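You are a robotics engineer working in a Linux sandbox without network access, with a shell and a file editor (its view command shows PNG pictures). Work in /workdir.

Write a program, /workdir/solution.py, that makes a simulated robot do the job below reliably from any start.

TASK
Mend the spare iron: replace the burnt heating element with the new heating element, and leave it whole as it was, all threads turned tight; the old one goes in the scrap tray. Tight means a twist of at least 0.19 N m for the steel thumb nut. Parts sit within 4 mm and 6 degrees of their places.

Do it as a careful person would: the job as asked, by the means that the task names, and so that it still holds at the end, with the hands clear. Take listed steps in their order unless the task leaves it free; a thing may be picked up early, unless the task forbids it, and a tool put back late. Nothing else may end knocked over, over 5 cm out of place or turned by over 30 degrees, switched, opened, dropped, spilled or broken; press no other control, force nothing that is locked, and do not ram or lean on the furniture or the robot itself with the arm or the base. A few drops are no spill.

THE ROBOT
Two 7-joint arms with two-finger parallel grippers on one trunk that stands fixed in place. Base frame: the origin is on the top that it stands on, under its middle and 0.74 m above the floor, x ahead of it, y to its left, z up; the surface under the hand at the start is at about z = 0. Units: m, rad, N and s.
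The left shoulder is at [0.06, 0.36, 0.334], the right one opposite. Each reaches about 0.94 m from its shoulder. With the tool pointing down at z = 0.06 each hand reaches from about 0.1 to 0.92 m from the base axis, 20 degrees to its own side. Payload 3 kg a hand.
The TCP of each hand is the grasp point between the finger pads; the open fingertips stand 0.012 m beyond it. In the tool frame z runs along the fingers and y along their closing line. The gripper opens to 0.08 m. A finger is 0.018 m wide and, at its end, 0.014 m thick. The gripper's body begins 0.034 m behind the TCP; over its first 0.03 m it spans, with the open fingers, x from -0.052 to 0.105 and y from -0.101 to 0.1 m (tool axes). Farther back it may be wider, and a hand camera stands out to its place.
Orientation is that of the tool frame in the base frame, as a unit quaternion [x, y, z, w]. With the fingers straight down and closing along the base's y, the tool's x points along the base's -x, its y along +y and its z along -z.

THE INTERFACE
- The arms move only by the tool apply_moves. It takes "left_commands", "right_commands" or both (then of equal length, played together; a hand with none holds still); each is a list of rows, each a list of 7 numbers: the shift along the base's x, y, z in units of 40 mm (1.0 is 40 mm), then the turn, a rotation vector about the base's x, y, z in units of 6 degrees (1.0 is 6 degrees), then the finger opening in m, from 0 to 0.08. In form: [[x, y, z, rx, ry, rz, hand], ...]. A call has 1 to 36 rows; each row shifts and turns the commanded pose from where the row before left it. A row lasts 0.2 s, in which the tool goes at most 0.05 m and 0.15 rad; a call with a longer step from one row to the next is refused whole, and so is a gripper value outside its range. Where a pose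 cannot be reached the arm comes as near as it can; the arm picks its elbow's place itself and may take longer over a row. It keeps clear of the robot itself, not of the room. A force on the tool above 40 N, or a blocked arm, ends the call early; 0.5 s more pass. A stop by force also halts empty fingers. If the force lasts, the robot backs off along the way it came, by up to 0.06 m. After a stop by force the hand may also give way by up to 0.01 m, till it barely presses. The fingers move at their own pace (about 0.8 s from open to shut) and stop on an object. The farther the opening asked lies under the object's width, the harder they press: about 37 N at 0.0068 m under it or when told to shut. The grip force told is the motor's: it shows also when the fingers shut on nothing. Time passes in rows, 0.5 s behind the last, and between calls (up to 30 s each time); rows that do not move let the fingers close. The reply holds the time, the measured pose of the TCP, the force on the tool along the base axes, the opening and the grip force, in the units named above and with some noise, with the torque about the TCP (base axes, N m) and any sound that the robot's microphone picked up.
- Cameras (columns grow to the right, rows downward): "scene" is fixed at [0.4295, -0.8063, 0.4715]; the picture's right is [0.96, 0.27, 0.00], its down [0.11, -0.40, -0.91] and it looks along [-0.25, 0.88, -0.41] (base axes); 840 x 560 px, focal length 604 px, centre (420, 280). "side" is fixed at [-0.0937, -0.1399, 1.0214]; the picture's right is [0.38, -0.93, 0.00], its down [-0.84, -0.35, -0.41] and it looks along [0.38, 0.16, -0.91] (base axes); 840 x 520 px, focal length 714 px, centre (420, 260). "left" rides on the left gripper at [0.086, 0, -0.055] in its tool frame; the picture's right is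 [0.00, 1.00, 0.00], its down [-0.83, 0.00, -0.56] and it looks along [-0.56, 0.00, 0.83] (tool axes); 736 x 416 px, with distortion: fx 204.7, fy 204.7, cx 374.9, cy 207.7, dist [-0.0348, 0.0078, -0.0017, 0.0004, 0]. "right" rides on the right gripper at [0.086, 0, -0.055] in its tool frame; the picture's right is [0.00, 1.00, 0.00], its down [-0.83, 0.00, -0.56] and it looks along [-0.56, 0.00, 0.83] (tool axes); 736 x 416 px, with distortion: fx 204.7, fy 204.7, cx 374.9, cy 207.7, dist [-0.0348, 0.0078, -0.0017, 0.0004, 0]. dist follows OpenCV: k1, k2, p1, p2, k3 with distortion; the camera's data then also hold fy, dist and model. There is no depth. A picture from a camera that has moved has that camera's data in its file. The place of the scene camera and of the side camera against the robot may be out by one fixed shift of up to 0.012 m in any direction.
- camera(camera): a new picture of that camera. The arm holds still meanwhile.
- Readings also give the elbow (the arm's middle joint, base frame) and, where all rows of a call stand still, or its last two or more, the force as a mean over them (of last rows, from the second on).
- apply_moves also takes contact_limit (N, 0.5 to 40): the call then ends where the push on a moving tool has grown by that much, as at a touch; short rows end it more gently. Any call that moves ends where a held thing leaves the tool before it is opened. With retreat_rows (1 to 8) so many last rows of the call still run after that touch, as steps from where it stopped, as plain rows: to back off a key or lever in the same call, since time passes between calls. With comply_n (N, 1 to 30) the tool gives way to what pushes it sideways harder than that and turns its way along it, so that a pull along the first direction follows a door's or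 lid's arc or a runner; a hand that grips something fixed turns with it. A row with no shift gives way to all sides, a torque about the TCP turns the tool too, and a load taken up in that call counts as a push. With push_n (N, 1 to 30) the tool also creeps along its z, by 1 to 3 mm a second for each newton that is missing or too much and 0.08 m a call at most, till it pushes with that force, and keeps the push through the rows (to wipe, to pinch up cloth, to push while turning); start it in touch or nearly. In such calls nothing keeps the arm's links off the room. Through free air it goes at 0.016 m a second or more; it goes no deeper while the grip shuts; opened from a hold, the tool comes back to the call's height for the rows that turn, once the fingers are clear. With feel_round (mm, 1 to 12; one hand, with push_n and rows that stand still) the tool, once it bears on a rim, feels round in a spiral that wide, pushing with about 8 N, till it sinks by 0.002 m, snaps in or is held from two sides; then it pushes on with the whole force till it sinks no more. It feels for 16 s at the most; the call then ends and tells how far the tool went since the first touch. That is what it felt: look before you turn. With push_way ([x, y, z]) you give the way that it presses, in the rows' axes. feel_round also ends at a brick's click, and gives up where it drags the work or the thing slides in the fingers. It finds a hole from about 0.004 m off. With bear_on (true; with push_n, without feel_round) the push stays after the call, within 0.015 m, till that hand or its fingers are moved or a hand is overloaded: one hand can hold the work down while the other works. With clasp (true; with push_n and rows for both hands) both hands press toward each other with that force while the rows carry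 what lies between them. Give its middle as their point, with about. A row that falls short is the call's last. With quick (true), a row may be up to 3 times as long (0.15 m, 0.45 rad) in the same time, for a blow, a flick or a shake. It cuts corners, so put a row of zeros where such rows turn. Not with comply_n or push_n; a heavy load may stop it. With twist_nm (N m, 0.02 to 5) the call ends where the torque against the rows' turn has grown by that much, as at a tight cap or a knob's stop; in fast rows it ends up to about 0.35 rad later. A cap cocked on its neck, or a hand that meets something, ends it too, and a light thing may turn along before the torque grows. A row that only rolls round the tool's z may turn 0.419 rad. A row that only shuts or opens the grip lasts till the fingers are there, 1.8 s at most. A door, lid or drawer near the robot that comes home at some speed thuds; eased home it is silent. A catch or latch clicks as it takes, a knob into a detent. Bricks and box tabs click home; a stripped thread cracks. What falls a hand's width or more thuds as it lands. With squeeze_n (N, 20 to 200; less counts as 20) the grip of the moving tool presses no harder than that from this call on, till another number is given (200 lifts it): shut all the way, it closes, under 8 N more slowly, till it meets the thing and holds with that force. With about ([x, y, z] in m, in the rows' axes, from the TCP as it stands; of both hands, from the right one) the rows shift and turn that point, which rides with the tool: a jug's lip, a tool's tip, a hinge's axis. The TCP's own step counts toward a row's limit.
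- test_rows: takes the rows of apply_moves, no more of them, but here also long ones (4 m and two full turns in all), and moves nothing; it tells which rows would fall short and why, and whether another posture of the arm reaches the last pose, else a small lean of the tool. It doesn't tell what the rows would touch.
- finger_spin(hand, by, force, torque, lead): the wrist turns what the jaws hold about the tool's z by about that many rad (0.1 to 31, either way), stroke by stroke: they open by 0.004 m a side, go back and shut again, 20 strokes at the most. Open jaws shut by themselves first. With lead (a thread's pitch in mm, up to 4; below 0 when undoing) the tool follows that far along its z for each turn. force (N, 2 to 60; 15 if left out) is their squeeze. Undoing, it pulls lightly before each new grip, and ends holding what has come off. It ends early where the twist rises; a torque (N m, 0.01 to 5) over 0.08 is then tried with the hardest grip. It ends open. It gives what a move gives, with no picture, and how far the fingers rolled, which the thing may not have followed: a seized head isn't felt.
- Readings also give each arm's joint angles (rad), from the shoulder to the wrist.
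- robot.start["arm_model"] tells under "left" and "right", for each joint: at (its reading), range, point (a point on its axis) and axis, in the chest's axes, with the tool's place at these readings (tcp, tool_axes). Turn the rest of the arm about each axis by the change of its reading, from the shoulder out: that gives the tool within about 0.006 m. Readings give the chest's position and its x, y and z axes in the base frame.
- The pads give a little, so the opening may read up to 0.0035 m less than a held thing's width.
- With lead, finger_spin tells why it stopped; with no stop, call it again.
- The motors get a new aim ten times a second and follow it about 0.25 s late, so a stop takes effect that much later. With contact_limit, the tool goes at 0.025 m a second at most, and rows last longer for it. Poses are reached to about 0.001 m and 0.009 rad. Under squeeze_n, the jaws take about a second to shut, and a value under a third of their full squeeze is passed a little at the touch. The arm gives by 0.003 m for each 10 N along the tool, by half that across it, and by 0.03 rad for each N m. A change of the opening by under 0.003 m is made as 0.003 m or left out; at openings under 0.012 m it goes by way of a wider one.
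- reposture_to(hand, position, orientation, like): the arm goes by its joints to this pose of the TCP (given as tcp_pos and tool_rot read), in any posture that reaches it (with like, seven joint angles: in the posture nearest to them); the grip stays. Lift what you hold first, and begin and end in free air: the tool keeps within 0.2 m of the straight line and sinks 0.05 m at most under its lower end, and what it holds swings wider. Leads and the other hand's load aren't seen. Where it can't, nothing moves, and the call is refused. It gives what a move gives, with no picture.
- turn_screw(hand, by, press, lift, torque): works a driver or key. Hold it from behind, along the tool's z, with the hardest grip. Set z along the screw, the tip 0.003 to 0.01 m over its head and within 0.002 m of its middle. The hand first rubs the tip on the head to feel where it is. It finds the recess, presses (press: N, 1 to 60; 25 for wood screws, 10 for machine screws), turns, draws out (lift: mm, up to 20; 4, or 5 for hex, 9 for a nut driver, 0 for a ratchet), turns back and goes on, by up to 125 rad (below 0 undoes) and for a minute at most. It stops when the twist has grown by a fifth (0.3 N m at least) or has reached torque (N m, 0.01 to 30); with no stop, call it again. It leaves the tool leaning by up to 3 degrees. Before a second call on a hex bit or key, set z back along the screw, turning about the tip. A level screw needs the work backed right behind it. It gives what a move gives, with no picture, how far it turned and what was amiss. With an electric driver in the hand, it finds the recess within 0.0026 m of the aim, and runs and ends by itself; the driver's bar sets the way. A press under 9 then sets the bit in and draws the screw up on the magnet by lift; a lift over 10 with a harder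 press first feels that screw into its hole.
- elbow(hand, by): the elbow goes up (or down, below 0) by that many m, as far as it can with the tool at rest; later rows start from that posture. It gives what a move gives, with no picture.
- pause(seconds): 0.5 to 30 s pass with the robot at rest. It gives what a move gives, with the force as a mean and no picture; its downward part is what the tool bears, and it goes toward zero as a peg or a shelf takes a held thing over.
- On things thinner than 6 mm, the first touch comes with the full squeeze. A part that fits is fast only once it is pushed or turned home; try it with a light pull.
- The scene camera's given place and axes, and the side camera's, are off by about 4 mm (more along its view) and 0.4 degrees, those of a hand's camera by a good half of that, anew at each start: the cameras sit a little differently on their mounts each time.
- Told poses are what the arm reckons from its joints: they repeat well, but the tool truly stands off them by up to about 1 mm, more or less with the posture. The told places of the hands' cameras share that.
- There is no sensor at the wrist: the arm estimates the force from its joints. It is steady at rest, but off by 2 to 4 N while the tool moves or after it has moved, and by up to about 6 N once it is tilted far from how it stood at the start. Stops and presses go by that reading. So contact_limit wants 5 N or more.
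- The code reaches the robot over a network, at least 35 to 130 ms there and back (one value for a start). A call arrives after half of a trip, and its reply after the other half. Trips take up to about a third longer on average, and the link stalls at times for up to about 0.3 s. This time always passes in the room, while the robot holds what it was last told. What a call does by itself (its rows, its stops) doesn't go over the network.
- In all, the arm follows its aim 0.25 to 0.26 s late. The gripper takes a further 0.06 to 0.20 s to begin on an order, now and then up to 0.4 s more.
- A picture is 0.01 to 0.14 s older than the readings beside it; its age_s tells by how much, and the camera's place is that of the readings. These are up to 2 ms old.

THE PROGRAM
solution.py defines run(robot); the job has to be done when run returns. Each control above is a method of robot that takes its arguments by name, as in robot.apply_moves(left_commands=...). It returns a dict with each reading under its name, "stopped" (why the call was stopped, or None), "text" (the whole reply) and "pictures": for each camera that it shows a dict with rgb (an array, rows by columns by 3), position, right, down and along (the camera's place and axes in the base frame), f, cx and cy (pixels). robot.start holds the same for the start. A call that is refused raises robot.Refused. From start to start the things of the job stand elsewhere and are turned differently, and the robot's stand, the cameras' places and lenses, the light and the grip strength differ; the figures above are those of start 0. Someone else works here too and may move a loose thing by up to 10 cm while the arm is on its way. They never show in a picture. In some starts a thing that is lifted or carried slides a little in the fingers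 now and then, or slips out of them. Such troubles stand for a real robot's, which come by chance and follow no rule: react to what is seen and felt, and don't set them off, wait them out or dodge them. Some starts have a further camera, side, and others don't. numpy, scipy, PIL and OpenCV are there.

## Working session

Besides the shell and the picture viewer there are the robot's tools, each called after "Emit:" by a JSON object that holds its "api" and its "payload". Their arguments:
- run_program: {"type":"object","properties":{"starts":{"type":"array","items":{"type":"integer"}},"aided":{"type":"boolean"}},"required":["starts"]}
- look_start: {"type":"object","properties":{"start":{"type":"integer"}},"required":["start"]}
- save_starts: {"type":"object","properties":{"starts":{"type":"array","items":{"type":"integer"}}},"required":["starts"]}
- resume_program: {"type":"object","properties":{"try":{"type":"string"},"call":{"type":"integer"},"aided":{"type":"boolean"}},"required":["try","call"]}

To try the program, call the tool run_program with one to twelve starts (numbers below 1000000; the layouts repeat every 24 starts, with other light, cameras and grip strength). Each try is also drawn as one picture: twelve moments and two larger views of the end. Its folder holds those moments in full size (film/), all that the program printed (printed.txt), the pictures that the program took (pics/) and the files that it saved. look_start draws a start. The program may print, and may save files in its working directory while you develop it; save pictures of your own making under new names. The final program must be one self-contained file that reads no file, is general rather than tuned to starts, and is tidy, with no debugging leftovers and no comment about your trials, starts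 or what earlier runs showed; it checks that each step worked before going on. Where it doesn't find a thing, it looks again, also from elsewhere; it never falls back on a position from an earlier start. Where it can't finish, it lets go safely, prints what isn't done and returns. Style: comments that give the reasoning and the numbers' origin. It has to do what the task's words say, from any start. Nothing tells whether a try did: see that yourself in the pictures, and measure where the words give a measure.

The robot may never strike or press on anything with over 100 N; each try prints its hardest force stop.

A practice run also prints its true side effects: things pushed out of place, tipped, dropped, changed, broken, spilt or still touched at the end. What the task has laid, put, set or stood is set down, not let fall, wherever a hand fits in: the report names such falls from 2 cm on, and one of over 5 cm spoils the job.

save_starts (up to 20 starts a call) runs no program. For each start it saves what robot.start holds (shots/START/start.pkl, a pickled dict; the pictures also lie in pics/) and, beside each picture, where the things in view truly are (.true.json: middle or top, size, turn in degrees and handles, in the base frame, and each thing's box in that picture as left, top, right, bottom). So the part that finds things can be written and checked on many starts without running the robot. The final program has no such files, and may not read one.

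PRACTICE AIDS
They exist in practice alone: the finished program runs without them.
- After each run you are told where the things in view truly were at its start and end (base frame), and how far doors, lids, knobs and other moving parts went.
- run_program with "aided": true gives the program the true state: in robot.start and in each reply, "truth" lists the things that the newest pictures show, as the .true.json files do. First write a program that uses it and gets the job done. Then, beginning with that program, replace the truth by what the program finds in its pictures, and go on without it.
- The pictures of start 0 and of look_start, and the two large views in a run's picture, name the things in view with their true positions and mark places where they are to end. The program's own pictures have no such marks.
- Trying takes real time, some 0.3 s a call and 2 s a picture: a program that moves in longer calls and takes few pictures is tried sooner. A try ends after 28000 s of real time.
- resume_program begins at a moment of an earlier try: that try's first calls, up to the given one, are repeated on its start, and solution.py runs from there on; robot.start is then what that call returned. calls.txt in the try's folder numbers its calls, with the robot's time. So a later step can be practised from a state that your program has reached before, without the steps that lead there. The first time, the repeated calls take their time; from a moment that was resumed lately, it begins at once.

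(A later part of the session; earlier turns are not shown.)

```bash
cd /workdir; wc -l src/*; ls dev runs
```

```text
   78 src/a_base.py
  110 src/b_shape.py
   99 src/c_parts.py
  215 src/d_see.py
  244 src/e_arm.py
  152 src/f_bench.py
  412 src/g_job.py
 1310 total
dev:
P.json
P2.json
a.jpg
a.png
b.jpg
build.sh
bundle.py
c.jpg
d.jpg
d1.txt
d2.txt
dry.py
e1.py
e10.py
e11.py
e12.py
e13.py
e2.py
e3.py
e4.py
e5.py
e6.py
e7.py
e8.py
e9.py
geo.py
kin.py
lib.py
m0.npy
m1.npy
m_scene0.jpg
m_scene1.jpg
m_side0.jpg
m_side1.jpg
map.py
mk.sh
mont.py
ortho.py
rep.py
shelf.py
sum.py
swv.py
t1.py
t10.py
t11.py
t12.py
t13.py
t14.py
t15.py
t16.py
t17.py
t18.py
t19.py
t2.py
t20.py
t21.py
t22.py
t3.py
t4.py
t5.py
t6.py
t7.py
t8.py
t9.py
v.py
wrap.py
x1.py
xlib.py

runs:
003_start0
004_start0
005_start0
006_start0
007_start0
008_start0
009_start0
010_start0
011_start0
012_start0
013_start0
014_start0
015_start0
016_start0
017_start0
018_start0
019_start0
020_start0
020_start11
020_start12
020_start5
021_start0
021_start11
021_start18
021_start5
021_start6
021_start7
022_start11
023_start0
023_start1
023_start10
023_start14
023_start18
023_start2
023_start20
023_start22
023_start5
023_start6
023_start7
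023_start9
```

```bash
cd /workdir; cat src/a_base.py src/b_shape.py src/c_parts.py
```

```text
import copy
import functools
import itertools

import cv2
import numpy as np
from scipy.spatial import ConvexHull
from scipy.spatial.transform import Rotation

UP = np.array([0.0, 0.0, 1.0])


class Trouble(Exception):
    """A step did not work; the text says what was seen or felt."""


# ---------------------------------------------------------------------------
# Poses are 4 x 4 matrices. Lengths are in metres; angles that are written
# out are in degrees.
# ---------------------------------------------------------------------------

def pose_of(place=(0, 0, 0), rotvec=(0, 0, 0)):
    pose = np.eye(4)
    pose[:3, :3] = cv2.Rodrigues(np.asarray(rotvec, float))[0]
    pose[:3, 3] = place
    return pose


def shift(x=0.0, y=0.0, z=0.0):
    return pose_of((x, y, z))


def turn(x=0.0, y=0.0, z=0.0):
    return pose_of(rotvec=np.radians([x, y, z]))


def inverse(pose):
    return np.linalg.inv(pose)


def carry(pose, points):
    return np.asarray(points, float) @ pose[:3, :3].T + pose[:3, 3]


def rotvec_of(matrix):
    return Rotation.from_matrix(matrix[:3, :3]).as_rotvec()


def yaw_of(pose):
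    return np.degrees(np.arctan2(pose[1, 0], pose[0, 0]))


def tilt_of(pose):
    return np.degrees(np.arccos(np.clip(pose[2, 2], -1, 1)))


def nudged(pose, step, about):
    """The pose shifted by step[:3] and turned by step[3:] about a point."""
    return pose_of(about + step[:3], step[3:]) @ pose_of(-about) @ pose


def pose_gap(start, end):
    """The shift and the turn, in the base's axes, from one pose to another."""
    return np.r_[end[:3, 3] - start[:3, 3], rotvec_of(end[:3, :3] @ start[:3, :3].T)]


def at_height(pose, z):
    return shift(z=z - pose[2, 3]) @ pose


def unit(vectors):
    return vectors / np.maximum(np.linalg.norm(vectors, axis=-1, keepdims=True), 1e-12)


def dot(a, b):
    return np.sum(a * b, axis=-1)


# ---------------------------------------------------------------------------
# Shapes. A thing is a few convex lumps and flat marks. The same lumps give
# the edges to look for, tell what hides what, and keep the hand clear.
# ---------------------------------------------------------------------------

# What an edge looks like when it is crossed from the inside out.
ANY, DARK, BRIGHT, RED, BRASS, UNSEEN = range(6)


def box(xs, ys, zs):
    return np.array([(x, y, z) for x in xs for y in ys for z in zs], float)


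def ring(x, y, z, rx, ry=None, power=2.0, count=24):
    """A level circle or ellipse; a power over 2 makes it squarer."""
    angle = np.arange(count) * 2 * np.pi / count
    c, s = (np.sign(v) * np.abs(v) ** (2 / power) for v in (np.cos(angle), np.sin(angle)))
    return np.column_stack([x + rx * c, y + (ry or rx) * s, np.full(count, z)])


def drum(x, y, zs, radius):
    return np.vstack([ring(x, y, z, radius) for z in zs])


def rod(start, end, radius):
    """A round bar between two points of the same height."""
    side = np.cross(UP, unit(np.subtract(end, start)))
    angle = np.arange(12)[:, None] * np.pi / 6
    section = radius * (np.cos(angle) * side + np.sin(angle) * UP)
    return np.vstack([section + start, section + end])


class Shape:
    """lumps: (points, look of the outline, look of the sharp edges).
    marks: (closed curve, the way its face points, look)."""

    def __init__(self, lumps, marks=(), spacing=0.003):
        self.planes, self.corners, edges = [], [], []
        for points, outline, crease in lumps:
            hull = ConvexHull(points)
            self.planes.append(np.unique(hull.equations.round(7), axis=0))
            self.corners.append(points[hull.vertices])
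            for face, others in enumerate(hull.neighbors):
                for k, other in enumerate(others):
                    n1, n2 = hull.equations[[face, other], :3]
                    if face < other and n1 @ n2 < 0.99999:
                        a, b = points[np.delete(hull.simplices[face], k)]
                        edges.append((a, b, n1, n2, n1 + n2, outline,
                                      crease if n1 @ n2 < 0.6 else UNSEEN))
        for curve, face, look in marks:
            for a, b in zip(curve, np.roll(curve, -1, axis=0)):
                edges.append((a, b, face, face, (a + b) / 2 - curve.mean(axis=0), look, look))
        a, b, n1, n2, out, outline, crease = map(np.array, zip(*edges))
        length = np.linalg.norm(b - a, axis=1)
        count = np.ceil(length / spacing).astype(int)
        edge = np.repeat(np.arange(len(a)), count)
        share = np.concatenate([(np.arange(n) + 0.5) / n for n in count])
        self.points = a[edge] + share[:, None] * (b - a)[edge]
        self.along, self.length = unit(b - a)[edge], (length / count)[edge]
        self.n1, self.n2, self.out = n1[edge], n2[edge], out[edge]
        # Where two lumps join there is no edge to see.
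        inward = 0.0005 * (self.n1 - self.n2)
        joint = np.minimum(self.distance(self.points + inward), self.distance(self.points - inward)) < -1e-5
        self.outline, self.crease = (np.where(joint, UNSEEN, look[edge]) for look in (outline, crease))
        self.vertices = np.vstack(self.corners)
        self.middle = (self.vertices.min(axis=0) + self.vertices.max(axis=0)) / 2
        self.radius = np.linalg.norm(self.vertices - self.middle, axis=1).max()
        # For clearance: the corners and edges, thinned to a point a centimetre.
        probes = np.vstack([self.vertices, self.points])
        self.probes = probes[np.unique(np.round(probes / 0.01), axis=0, return_index=True)[1]]

    def distance(self, points):
        """A lower bound of each point's distance from the shape."""
        return np.min([(points @ p[:, :3].T + p[:, 3]).max(axis=-1) for p in self.planes], axis=0)

    def hides(self, eye, points):
        """Whether the line of sight to each point runs through a lump."""
        hidden = np.zeros(len(points), bool)
        for p in self.planes:
            # Lumps are shrunk by 0.3 mm, so that none hides its own edges.
            gap = p[:, :3] @ eye + p[:, 3] + 0.0003
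            rate = (points - eye) @ p[:, :3].T + 1e-12
            cross = -gap / rate
            enter = np.where(rate < 0, cross, 0).max(axis=1).clip(0)
            leave = np.where(rate > 0, cross, 1).min(axis=1).clip(None, 1)
            hidden |= enter < leave
        return hidden


class Thing:
    """A shape at a pose. slack: how far the pose may be off along and about
    x, y and z. After a fit, seen is the length in pixels of its edges that
    were in view, and match the share of them that the pictures bear out."""

    def __init__(self, shape, pose, slack=None, pivot=None):
        self.shape, self.pose, self.slack, self.pivot = shape, pose, slack, pivot
        self.seen = self.match = 0.0

    @property
    def middle(self):
        return carry(self.pose, self.shape.middle)

    def distance(self, points):
        return self.shape.distance(carry(inverse(self.pose), points))

    def hides(self, eye, points):
        back = inverse(self.pose)
        return self.shape.hides(carry(back, eye), carry(back, points))


# ---------------------------------------------------------------------------
# The things of the job, with their measured sizes. The iron's parts are drawn
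# where they sit in the whole iron: the origin is on the bench under the
# middle of its mat, and the nose points along -y.
# ---------------------------------------------------------------------------

STUDS = (0.058, -0.0396)     # y of the rear and of the front stud
STUD_TOP = 0.141


def outline(ys, halves, z):
    """The iron's plan at height z, from half widths along y, given in mm."""
    return np.array([(side * half, y, z) for y, half in zip(ys, halves) for side in (-1, 1)]) / 1000


def sole_shape():
    plate = ((-111, -100, -80, -60, -40, -20, 0, 25, 50, 80, 110.6),
             (0.5, 12.3, 28.8, 41, 49.5, 55.4, 58.8, 59.7, 59.4, 55.1, 47.1))
    rib = ((-58, -38, 0, 77), (3, 17, 25, 25))
    lumps = [(np.vstack([outline(*plate, 16.5), outline(*plate, 17.8)]), BRIGHT, UNSEEN),
             (np.vstack([outline(*rib, 18), outline(*rib, 27)]), UNSEEN, UNSEEN)]
    return Shape(lumps + [(drum(0, y, (0.027, STUD_TOP), 0.0029), ANY, UNSEEN) for y in STUDS])


def element_shape():
    """A tube bent round the sole's rib, with a terminal block across its ends."""
    bends = [(0.032, 0.082), (0.032, 0.0), (0.0234, -0.04), (0.008, -0.064)]
    bends += [(-x, y) for x, y in bends[::-1]]
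    tube = [rod((*a, 0.0228), (*b, 0.0228), 0.0045) for a, b in zip(bends, bends[1:])]
    block = box((-0.0342, 0.0342), (0.0803, 0.0948), (0.018, 0.042))
    terminals = [(ring(x, 0.0876, 0.042, 0.003, count=12), UP, ANY) for x in (-0.022, 0.022)]
    return Shape([(block, ANY, ANY)] + [(piece, ANY, UNSEEN) for piece in tube], terminals)


def cover_shape():
    """A shell with a bevelled top, two holes and a black knob with a white ring."""
    ys = np.array([-102, -85, -60, -40, -20, 0, 25, 50, 80, 110.4])
    halves = np.array([0.5, 17.3, 34.3, 43.5, 49.9, 54.2, 55.8, 55.3, 50.8, 43.3])
    shell = np.vstack([outline(ys, halves, 18), outline(0.975 * ys - 0.6, 0.978 * halves, 49.6),
                       outline(0.947 * ys + 1.4, 0.929 * halves, 52)])
    foot = ring(0, 0.009, 0.0521, 0.016)
    knob = np.vstack([foot, ring(0, 0.009, 0.0706, 0.0147)])
    marks = [(ring(0, y, 0.052, 0.004, count=12), UP, ANY) for y in STUDS]
    marks += [(foot, UP, DARK), (ring(0, 0.009, 0.0706, 0.0104), UP, BRIGHT),
              (ring(0, 0.009, 0.0706, 0.0091), UP, DARK)]
    return Shape([(shell, ANY, UNSEEN), (knob, DARK, UNSEEN)], marks)


def handle_shape():
    """Two bored posts with flared feet, an oval bar between them, a red lamp."""
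    lumps = []
    for y, foot in zip(STUDS, (0.0289, 0.0189)):
        sections = [ring(0, y, *size, power=3.2) for size in (
            (0.052, foot, 0.0186), (0.085, 0.0157, 0.0147), (0.112, 0.0161, 0.0159), (0.126, 0.0146, 0.0146))]
        lumps += [np.vstack(sections[:2]), np.vstack(sections[1:])]
    bar = [ring(0, 0.1104, y, 0.0157 * k, 0.0114 * k, power=2.4)[:, [0, 2, 1]]
           for y, k in ((-0.032, 0.87), (-0.01, 0.97), (0.009, 1), (0.028, 0.97), (0.05, 0.87))]
    lamp = box((-0.0192, -0.014), (-0.047, -0.0307), (0.1045, 0.1176))
    bores = [(ring(0, y, 0.126, 0.0042, count=12), UP, DARK) for y in STUDS]
    return Shape([(lump, DARK, UNSEEN) for lump in lumps + [np.vstack(bar)]] + [(lamp, RED, UNSEEN)], bores)


def nut_shape():
    """A fluted head on a collar, drawn about its own axis at the height of its seat."""
    head = np.vstack([ring(0, 0, 0.1318, 0.0128), ring(0, 0, 0.143, 0.0118)])
    bore = [(ring(0, 0, z, 0.0032, count=12), face, DARK) for z, face in ((0.143, UP), (0.126, -UP))]
    return Shape([(head, ANY, ANY), (drum(0, 0, (0.126, 0.133), 0.0092), ANY, ANY)], bore, spacing=0.0015)


SOLE, ELEMENT, COVER, HANDLE, NUT = sole_shape(), element_shape(), cover_shape(), handle_shape(), nut_shape()
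# The mat's edges are rounded, so it looks a little less than 155 x 260 x 8 mm.
MAT = Shape([(box((-0.0771, 0.0771), (-0.1294, 0.1294), (0.0017, 0.0068)), DARK, UNSEEN)])
TRAY = Shape([(np.vstack([box((-0.063, 0.063), (-0.107, 0.107), (0.0,)),
                          box((-0.065, 0.065), (-0.11, 0.11), (0.029,))]), RED, UNSEEN)], spacing=0.006)
# An A3 sheet that leans back at 59 degrees, and the prop behind it.
LEAFLET = Shape([(np.array([(x, y, z) for y in (-0.21, 0.21) for x, z in corners]), look, UNSEEN)
                 for corners, look in ((((-0.0965, 0.005), (0.061, 0.262), (0.063, 0.261)), BRIGHT),
                                       (((-0.09, 0.0), (0.061, 0.25), (0.0965, 0.0)), UNSEEN))], spacing=0.008)


def gripper(opening):
    """The lumps of the hand in its tool frame; the last five show in its camera."""
    lumps = [box((-0.052, -0.026), (-0.018, 0.018), (-0.08, -0.044)),     # plug box
             box((0.026, 0.105), (-0.014, 0.014), (-0.09, -0.043)),       # camera
             drum(0, 0, (-0.26, -0.105), 0.05),                           # wrist
             box((-0.026, 0.026), (-0.101, 0.101), (-0.105, -0.034))]     # body
    for side in (-1, 1):
        pad = opening / 2 + np.array([0.0, 0.004, 0.014, 0.016, 0.036])
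        lumps.append(box((-0.009, 0.009), side * pad[[0, 2]], (-0.004, 0.014)))
        lumps.append(np.vstack([box((-0.009, 0.009), side * pad[[1, 3]], (-0.002,)),
                                box((-0.014, 0.014), side * pad[[2, 4]], (-0.034,))]))
    return lumps


def solid(*lumps):
    """A shape that is only kept clear of, not looked for."""
    return Shape([(lump, UNSEEN, UNSEEN) for lump in lumps], spacing=0.01)
```

```bash
cd /workdir; cat src/d_see.py src/e_arm.py
```

```text
# ---------------------------------------------------------------------------
# Seeing. A thing is found by laying its edges over the pictures: a coarse
# search over place and yaw, then a least-squares fit to the nearest edges.
# ---------------------------------------------------------------------------

# Slack of a thing that lies flat on something of known height.
FLAT = np.r_[0.05, 0.05, 0.0002, np.radians([0.1, 0.1, 20])]
# The stated error of a hand camera on its mount, with some room to spare.
MOUNT = np.r_[0.003, 0.003, 0.004, np.radians([0.5, 0.5, 0.5])]
# The colour whose fall marks each look, as weights of red, green, blue.
HUES = np.array([[0, 0, 0], [-1, -1, -1], [1, 1, 1], [3, -3, 0], [1.5, 1.5, -3]]) / 3
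# Contrast is taken as a share of the brightness, so that it is the same in
# shade; BLACK is added to that, or the grain of dark things would count.
BLACK = 25
FAINT = 0.02      # contrast per pixel that just stands clear of the grain


class View:
    """A hand camera's picture. mount is that camera's error on its mount,
    shared by all its views; hand is the gripper, which hides part of it."""

    def __init__(self, picture, mount, hand):
        self.told = np.eye(4)
        self.told[:3] = np.column_stack([picture[k] for k in ("right", "down", "along", "position")])
        self.mount, self.hand = mount, hand
        self.focal = np.array([picture["f"], picture.get("fy", picture["f"])])
        self.centre = np.array([picture["cx"], picture["cy"]])
        self.lens = picture.get("dist", np.zeros(5))
        self.colour = cv2.GaussianBlur(picture["rgb"].astype(np.float32), (0, 0), 0.6)
        self.size = np.array(self.colour.shape[1::-1])
        self.fields = {}

    @property
    def pose(self):
        return self.told @ pose_of(self.mount[:3], self.mount[3:])

    def from_tool(self):
        """The same view in the tool frame, for what the hand holds."""
        view = copy.copy(self)
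        view.told, view.hand = inverse(self.hand.pose) @ self.told, Thing(self.hand.shape, np.eye(4))
        return view

    def project(self, points):
        """Pixels of points; what is out of view comes out negative."""
        x, y, z = np.moveaxis(carry(inverse(self.pose), points), -1, 0)
        x, y = x / np.maximum(z, 0.005), y / np.maximum(z, 0.005)
        k1, k2, p1, p2, k3 = self.lens
        r2 = x * x + y * y
        grow = 1 + r2 * (k1 + r2 * (k2 + r2 * k3))
        bent = np.stack([x * grow + 2 * p1 * x * y + p2 * (r2 + 2 * x * x),
                         y * grow + 2 * p2 * x * y + p1 * (r2 + 2 * y * y)], axis=-1)
        pixels = bent * self.focal + self.centre
        inside = (z > 0.005) & (r2 < 6) & np.all((pixels > 3) & (pixels < self.size - 4), axis=-1)
        return np.where(inside[..., None], pixels, -1e3)

    def looks(self, thing):
        """What each point of a thing's edges looks like from here."""
        shape = thing.shape
        sight = carry(inverse(thing.pose), self.pose[:3, 3]) - shape.points
        front1, front2 = dot(sight, shape.n1) > 0, dot(sight, shape.n2) > 0
        return np.where(front1 != front2, shape.outline, np.where(front1, shape.crease, UNSEEN))

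    def edges(self, thing, others=()):
        """The points of a thing's edges that can be seen: place, pixel,
        outward way in the picture, look, and length in pixels."""
        shape, eye, look = thing.shape, self.pose[:3, 3], self.looks(thing)
        pick = np.flatnonzero(look != UNSEEN)
        pick = pick[self.project(carry(thing.pose, shape.points[pick]))[:, 0] > 0]
        for cover in (self.hand, thing, *others):
            pick = pick[~cover.hides(eye, carry(thing.pose, shape.points[pick]))]
        points = carry(thing.pose, shape.points[pick])
        pixels = self.project(points)
        along, out = (self.project(points + 1e-5 * way[pick] @ thing.pose[:3, :3].T) - pixels
                      for way in (shape.along, unit(shape.out)))
        normal = unit(along[:, ::-1] * [1, -1])
        normal *= np.where(dot(normal, out) < 0, -1, 1)[:, None]
        length = np.linalg.norm(along, axis=1) * 1e5 * shape.length[pick]
        return points, pixels, normal, look[pick], np.minimum(length, 4)

    def nearest_edges(self, pixels, normal, look, reach):
        """How far out the best edge within reach lies, and its strength."""
        steps = np.arange(-2 * reach - 2, 2 * reach + 3) / 2
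        profile = 0
        for aside in (-1, 0, 1):
            grid = (pixels + aside * normal[:, ::-1] * [1, -1])[:, None] + steps[:, None] * normal[:, None]
            profile += cv2.remap(self.colour, grid.astype(np.float32), None, cv2.INTER_CUBIC,
                                 borderMode=cv2.BORDER_REPLICATE) / 3
        fall = profile[:, :-2] - profile[:, 2:]
        strength = np.where((look == ANY)[:, None], np.sqrt(np.mean(fall ** 2, axis=2)),
                            dot(fall, HUES[look][:, None]))
        before, here, after = strength[:, :-2], strength[:, 1:-1], strength[:, 2:]
        peak = np.where((here >= before) & (here > after), here, 0).clip(0)
        peak /= profile[:, 2:-2].mean(axis=2) + BLACK
        # Of two edges, the nearer wins unless it is much the weaker.
        best = np.argmax(np.sqrt(peak) * np.exp(-0.7 * (steps[2:-2] / reach) ** 2), axis=1)
        a, b, c, peak = (v[np.arange(len(best)), best] for v in (before, here, after, peak))
        between = np.clip(0.5 * (a - c) / np.minimum(a - 2 * b + c, -1e-9), -0.5, 0.5)
        return steps[2:-2][best] + between / 2, peak

    def field(self, blur):
        """Edge directions at twice their angle, so that light-to-dark and
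        dark-to-light agree and clutter cancels; blurred for a coarse search."""
        if blur not in self.fields:
            level = np.log(self.colour + BLACK)
            gx, gy = (cv2.Sobel(level, cv2.CV_32F, *d, scale=1 / 8) for d in ((1, 0), (0, 1)))
            field = np.dstack([np.mean(gx * gx - gy * gy, axis=2), np.mean(2 * gx * gy, axis=2)])
            field /= np.mean(gx * gx + gy * gy, axis=2, keepdims=True) + FAINT ** 2
            self.fields[blur] = cv2.GaussianBlur(field, (0, 0), blur)
        return self.fields[blur]

    def agreement(self, thing, offsets, blur):
        """How well a thing's edges lie along those of the picture, for each
        of many shifts. Seventy points tell enough, and keep it quick."""
        shape = thing.shape
        pick = np.flatnonzero(self.looks(thing) != UNSEEN)
        pick = pick[~thing.hides(self.pose[:3, 3], carry(thing.pose, shape.points[pick]))]
        if not len(pick):
            return np.zeros(len(offsets))
        run = np.cumsum(shape.length[pick])
        pick = pick[np.searchsorted(run, (np.arange(70) + 0.5) / 70 * run[-1])]
        points = carry(thing.pose, shape.points[pick]) + offsets[:, None]
        pixels = self.project(points)
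        x, y = np.moveaxis(self.project(points + 1e-4 * shape.along[pick] @ thing.pose[:3, :3].T) - pixels, -1, 0)
        field = cv2.remap(self.field(blur), pixels.astype(np.float32), None, cv2.INTER_NEAREST)
        return np.mean((field[..., 0] * (y * y - x * x) - field[..., 1] * 2 * x * y) / (x * x + y * y + 1e-12), axis=1)


def fit(views, things, others=(), reaches=(6, 4, 3, 2, 2), mount=False):
    """Moves things, within their slack, onto the edges in the views, and
    sets their match. With mount, the camera's error is found as well."""
    slack = np.concatenate([t.slack for t in things] + [MOUNT])
    pivots = [t.middle if t.pivot is None else t.pivot for t in things]
    moved = np.concatenate([np.zeros(6 * len(things)), views[0].mount])
    free = slice(None) if mount else slice(-6)
    for reach in reaches:
        rows, offsets, weights, owners, lengths = [], [], [], [], []
        for view in views:
            camera = view.pose
            for k, thing in enumerate(things):
                rest = [t for t in (*things, *others) if t is not thing]
                points, pixels, normal, look, length = view.edges(thing, rest)
                if not len(points):
                    continue
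                offset, strength = view.nearest_edges(pixels, normal, look, reach)
                # Pixels outward for each metre that a point moves.
                pull = np.column_stack([dot(view.project(points + 1e-5 * way) - pixels, normal)
                                        for way in np.eye(3)]) * 1e5
                pull[np.abs(pull).max(axis=1) > 1e5] = 0
                row = np.zeros((len(points), len(slack)))
                row[:, 6 * k:6 * k + 6] = np.hstack([pull, np.cross(points - pivots[k], pull)])
                row[:, -6:-3] = -pull @ camera[:3, :3]
                row[:, -3:] = -np.cross(points - camera[:3, 3], pull) @ camera[:3, :3]
                rows.append(row[:, free])
                offsets.append(offset)
                weights.append(strength ** 4 / (strength ** 4 + FAINT ** 4))
                lengths.append(length)
                owners.append(np.full(len(points), k))
        if not rows:
            for thing in things:
                thing.seen = thing.match = 0.0
            return
        rows, offsets, weights, owners, lengths = map(
            np.concatenate, (rows, offsets, weights, owners, lengths))
        miss = offsets
        for scale in (1.0, 0.5, 0.3, 0.25):
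            # Edges that disagree with the rest lose their say. Eight pixels
            # of edge count as one measure that is good to a pixel.
            say = weights * lengths / 8 / (1 + (miss / (scale * reach)) ** 2) ** 2
            step = np.linalg.solve((rows.T * say) @ rows + np.diag(slack[free] ** -2.0),
                                   rows.T @ (say * offsets) - (moved / slack ** 2)[free])
            miss = offsets - rows @ step
        moved[free] += step
        if mount:
            views[0].mount[:] = moved[-6:]
        for k, thing in enumerate(things):
            thing.pose = nudged(thing.pose, step[6 * k:6 * k + 6], pivots[k])
            own = lengths * (owners == k)
            thing.seen = own.sum()
            thing.match = np.sum(own * weights * np.exp(-(miss / 1.2) ** 2)) / (own.sum() + 10)


def spun(thing, most=180):
    """Copies of a thing turned about the upright, so finely that its ends
    move by 9 mm from one to the next; the thing as it is comes first."""
    step = 0.009 / thing.shape.radius
    count = int(np.radians(most) / step)
    return [Thing(thing.shape, nudged(thing.pose, np.r_[0, 0, 0, k * step * UP], thing.middle), thing.slack)
            for k in sorted(range(-count, count + 1), key=abs)]


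def search(views, guesses, span, others=(), plane=np.eye(3)[:2], tries=5):
    """The best fit among the guesses (things), each tried at all places
    within span in a plane. The first guess is also fitted as it stands."""
    first = guesses[0]
    step = np.clip(min(span / 8, first.shape.radius / 6), 0.001, 0.007)
    steps = np.arange(-int(span / step), int(span / step) + 1) * step
    grid = np.stack(np.meshgrid(steps, steps), axis=-1).reshape(-1, 2)
    offsets = grid[np.linalg.norm(grid, axis=1) <= span] @ plane
    scores = 0
    for view in views:
        blur = np.clip(0.6 * step * view.focal[0] / np.linalg.norm(first.middle - view.pose[:3, 3]), 1, 5)
        scores = scores + np.array([view.agreement(guess, offsets, round(2 * blur) / 2) for guess in guesses])
    best = np.unravel_index(np.argsort(-scores, axis=None)[:400], scores.shape)
    found, places = [], []
    for guess, offset in [(first, np.zeros(3))] + [(guesses[g], offsets[o]) for g, o in zip(*best)]:
        thing = Thing(guess.shape, pose_of(offset) @ guess.pose, guess.slack, guess.pivot)
        place = carry(thing.pose, thing.shape.probes)
        if all(np.linalg.norm(place - other, axis=1).max() > 0.12 * thing.shape.radius + 0.002 for other in places):
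            fit(views, [thing], others)
            found.append(thing)
            places.append(place)
            if len(found) > tries:
                break
    # A fit that is half out of view matches more easily, so it counts for less.
    return max(found, key=lambda thing: thing.match * thing.seen ** 0.3)
# ---------------------------------------------------------------------------
# The arms.
# ---------------------------------------------------------------------------

DOWN = turn(y=180)           # fingers down, closing along y, camera toward the robot
# A wall shelf overhangs the bench, out of all the hand cameras' sight. These
# are its two lower front corners (x, z) with the robot standing at its nearest.
SHELF = ((0.223, 0.714), (0.243, 0.694))
# Left to itself the elbow rides high, into that shelf. So it is kept swung
# inward: most when the arm points ahead, less when it points across, where
# the camera mast is near. These are bearings of the wrist and their swings.
SWINGS = ((-65, -35, -10), (25, 33, 48))
HEADROOM = 0.085             # the forearm's radius of 0.06, and 0.025 to spare
# The mast's foot and direction. Nearer than 0.08 m to it, the robot throws its
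# elbow over to the other side, through the shelf; MAST_ROOM stays clear of that.
MAST, MAST_ROOM = (np.array([0, 0, 0.1]), unit(np.array([-0.1, 0, 0.45]))), 0.098
# Joint angles of either arm in such a posture, with the wrist straight ahead.
AHEAD = np.array([-1.5, -0.55, 1.5, 2.4, 0.75, 0.9, 0.0])


def roll_of(change):
    """The share of a change of pose that is a turn about z, in rad."""
    return np.arctan2(change[1, 0] - change[0, 1], change[0, 0] + change[1, 1])


def between(start, end, roll=0.0, stride=0.03):
    """Poses along a straight line, a row apart. Of the two ways round the
    tool's z, it takes the one nearer to roll."""
    change = inverse(start) @ end
    roll += (roll_of(change) - roll + np.pi) % (2 * np.pi) - np.pi
    lean = rotvec_of(change @ pose_of(rotvec=-roll * UP))
    way = end[:3, 3] - start[:3, 3]
    count = int(max(np.linalg.norm(way) / stride, (abs(roll) + np.linalg.norm(lean)) / 0.14)) + 1
    return [pose_of(k * way) @ start @ pose_of(rotvec=k * lean) @ pose_of(rotvec=k * roll * UP)
            for k in np.arange(1, count + 1) / count]


class Chain:
    """An arm's joints, to foresee which poses it can take."""

    def __init__(self, model, chest):
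        self.at = np.array(model["at"])
        self.low, self.high = np.array(model["range"]).T
        self.low[[3, 5]] = 0.5, 0.25     # a straighter elbow or wrist leaves the arm's motion ill defined
        self.points, self.axes = np.array(model["point"]) + chest, unit(np.array(model["axis"]))
        self.skew = np.cross(np.eye(3), self.axes[:, None])
        self.tool = pose_of(np.add(model["tcp"], chest), rotvec_of(np.array(model["tool_axes"]).T))
        self.side = np.sign(self.points[1, 1])

    def place(self, angles):
        """The tool's pose, and each joint's point and axis."""
        change = (angles - self.at)[:, None, None]
        turns = np.tile(np.eye(4), (7, 1, 1))
        turns[:, :3, :3] += np.sin(change) * self.skew + (1 - np.cos(change)) * self.skew @ self.skew
        turns[:, :3, 3] = self.points - dot(turns[:, :3, :3], self.points[:, None])
        for k in range(1, 7):
            turns[k] = turns[k - 1] @ turns[k]
        points = dot(turns[:, :3, :3], self.points[:, None]) + turns[:, :3, 3]
        return turns[6] @ self.tool, points, dot(turns[:, :3, :3], self.axes[:, None])

    def swing(self, points):
        """How far the elbow is swung inward and how far it should be, in
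        degrees, and the way in which it would have to go."""
        line, upper = unit(points[4] - points[1]), points[3] - points[1]
        inward = unit(np.array([line[1], -line[0], 0])) * self.side
        top = unit(UP - line[2] * line)
        wanted = np.interp(np.degrees(np.arctan2(line[1] * self.side, line[0])), *SWINGS)
        way = np.cos(np.radians(wanted)) * inward - np.sin(np.radians(wanted)) * top
        return np.degrees(np.arctan2(upper @ inward, upper @ top)), wanted, way

    def posture(self, pose, angles=None, swung=True):
        """The joint angles for a pose, or None: with the elbow swung as it
        should be, or else as the robot finds them, by the least change. Given
        the angles of a pose nearby, the wrist rolls on from them."""
        fresh = angles is None
        if fresh:
            angles = AHEAD.copy()
            x, y = (pose[:3, 3] - self.points[1])[:2]
            angles[0] -= self.side * np.arctan2(y, x)
            angles[6] -= self.side * roll_of(inverse(self.place(angles)[0]) @ pose)
        for _ in range(25):
            tool, points, axes = self.place(angles)
            way = self.swing(points)[2] * swung
            gap = np.append(pose_gap(tool, pose), way @ (points[1] - points[3]))
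            if np.abs(gap).max() < 0.001:
                middle = (self.low[6] + self.high[6]) / 2
                return angles - np.eye(7)[6] * fresh * 2 * np.pi * round((angles[6] - middle) / (2 * np.pi))
            moves = np.cross(axes[:, None], [tool[:3, 3], points[3]] - points[:, None])
            rates = np.column_stack([moves[:, 0], axes, moves[:, 1] @ way * (np.arange(7) < 3)])
            step = rates @ np.linalg.solve(rates.T @ rates + 1e-5 * np.eye(7), gap)
            angles = angles + step * min(1, 0.5 / np.abs(step).max())
        return None

    def room(self, angles):
        """How much room is left to each joint's limits, the shelf and the mast."""
        _, points, axes = self.place(angles)
        links = np.vstack([points[4] + np.linspace(0, 0.31, 8)[:, None] * axes[4] * self.side,     # forearm
                           points[3] + np.linspace(-0.06, 0.06, 3)[:, None] * axes[3]])            # elbow
        shelf = min(np.hypot((x - links[:, 0]).clip(0), (z - links[:, 2]).clip(0)).min() for x, z in SHELF)
        mast = np.linalg.norm(np.cross(links - MAST[0], MAST[1]), axis=1).min()
        return np.r_[np.minimum(angles - self.low, self.high - angles), shelf - HEADROOM, mast - MAST_ROOM]

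    def can_follow(self, path, spare):
        """Whether each joint keeps spare rad from its limits along a path, and
        the arm clear of shelf and mast. A tight start may be left, but not kept."""
        angles, least = None, None
        for pose in path:
            angles = self.posture(pose, angles)
            if angles is None:
                return False
            room = self.room(angles) - np.r_[np.full(7, spare), 0.005, 0.005]
            least = np.minimum(room - 0.01, 0) if least is None else least
            if np.any(room < least):
                return False
        return room.min() >= 0

    def stretch(self, angles, path):
        """How many rows of a path pass before the elbow has drifted too far."""
        for count, pose in enumerate(path):
            angles = self.posture(pose, angles, swung=False)
            if angles is None or self.room(angles).min() < 0:
                return count
            swing, wanted, _ = self.swing(self.place(angles)[1])
            if not 12 < swing < wanted + 18:
                return count
        return len(path)


@functools.lru_cache(maxsize=None)
def hand_shape(millimetres, in_view=False):
    return solid(*gripper(millimetres / 1000)[3 if in_view else 0:])


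class Astray(Trouble):
    """A thing is not where it was thought to be, and has to be looked for."""

    def __init__(self, thing, sign):
        super().__init__(f"the {thing.name} {sign}")
        self.thing = thing


class Arm:
    """One arm with its camera. readings are shared: each reply tells of both."""

    def __init__(self, robot, side, readings):
        self.robot, self.side, self.readings = robot, side, readings
        self.chain = Chain(robot.start["arm_model"][side], np.array(robot.start["chest position"]))
        self.mount, self.calibrated = np.zeros(6), False
        self.opening = 0.08
        # The part in the fingers, the same as a thing in the tool frame, and its grip.
        self.part = self.load = self.grip = None

    def read(self, name):
        return self.readings[f"{self.side}_{name}"]

    @property
    def pose(self):
        return pose_of(self.read("tcp_pos"), Rotation.from_quat(self.read("tool_rot")).as_rotvec())

    @property
    def angles(self):
        return np.array(self.read("joint angles"))

    def hand(self, pose, opening=None, in_view=False):
        opening = self.read("gripper_width") if opening is None else opening
        return Thing(hand_shape(round(1000 * opening), in_view), pose)

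    def call(self, control, **arguments):
        """Gives a control to the robot; tells why it stopped, if it did."""
        try:
            reply = getattr(self.robot, control)(**arguments)
        except self.robot.Refused as refusal:
            raise Trouble(f"the {self.side} arm refused to move: {refusal}") from None
        self.readings.update(reply)
        if self.part:
            # The pads give by up to 3.5 mm; any narrower, and they are empty.
            if self.read("gripper_width") < self.grip.width - 0.005:
                raise Astray(self.forget(), "is not in the fingers")
            self.part.pose = self.pose @ self.load.pose
        return reply["stopped"] or ""

    def view(self, picture=None):
        picture = picture or self.robot.camera(camera=self.side)["pictures"][self.side]
        return View(picture, self.mount, self.hand(self.pose, in_view=True))

    def forget(self):
        part, self.part, self.load, self.grip = self.part, None, None, None
        return part

    def play(self, path, rest=2, **options):
        """Runs through the poses and lets the arm settle; tells why it stopped."""
        units = np.repeat([0.04, np.radians(6)], 3)
        steps = [pose_gap(a, b) / units for a, b in zip([self.pose] + path, path)] + [np.zeros(6)] * rest
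        rows = [step.tolist() + [self.opening] for step in steps]
        return self.call("apply_moves", **{f"{self.side}_commands": rows}, **options)

    def reposture(self, pose, angles):
        stopped = self.call("reposture_to", hand=self.side, position=pose[:3, 3].tolist(),
                            orientation=Rotation.from_matrix(pose[:3, :3]).as_quat().tolist(), like=angles.tolist())
        if stopped:
            raise Trouble(f"the {self.side} arm could not change its posture: {stopped}")

    def set_elbow(self):
        """Swings the elbow back if it has drifted."""
        points = self.chain.place(self.angles)[1]
        swing, wanted, _ = self.chain.swing(points)
        angles = self.chain.posture(self.pose)
        if abs(swing - wanted) > 4 and angles is not None:
            if swing > 3:
                self.call("elbow", hand=self.side, by=self.chain.place(angles)[1][3, 2] - points[3, 2])
            elif self.pose[2, 3] > 0.18:
                # Lowering it would swing it outward. This way needs free air.
                self.reposture(self.pose, angles)

    def follow(self, path):
        """A move through free air, halting wherever the elbow has to be set."""
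        while path:
            count = self.chain.stretch(self.angles, path[:24])
            if count < min(len(path), 5):
                self.set_elbow()
                count = max(self.chain.stretch(self.angles, path[:24]), 3)
            piece, path = path[:count], path[count:]
            stopped = self.play(piece, rest=0 if path else 2)
            if stopped or np.abs(pose_gap(self.pose, piece[-1]) / np.repeat([0.008, 0.06], 3)).max() > 1:
                raise Trouble(f"the {self.side} hand did not get to {piece[-1][:3, 3].round(3)} {stopped}")

    def move(self, goal, stride=0.03):
        self.follow(between(self.pose, goal, stride=stride))

    def feel(self, goal, stride=0.005, limit=6):
        """A slow straight move that ends at a touch; tells whether it did.
        The force estimate is off by up to 4 N in motion, hence 6 N."""
        return bool(self.play(between(self.pose, goal, stride=stride)[:34], contact_limit=limit))

    def sweep(self, way):
        """How far the wrist can roll that way, in rad. More than 2 would swing the elbow too far."""
        path = [self.pose @ pose_of(rotvec=0.1 * k * way * UP) for k in range(1, 21)]
        return 0.1 * self.chain.stretch(self.angles, path)

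    def jaws(self, opening):
        self.opening = opening
        self.play([], rest=4, squeeze_n=200)
```

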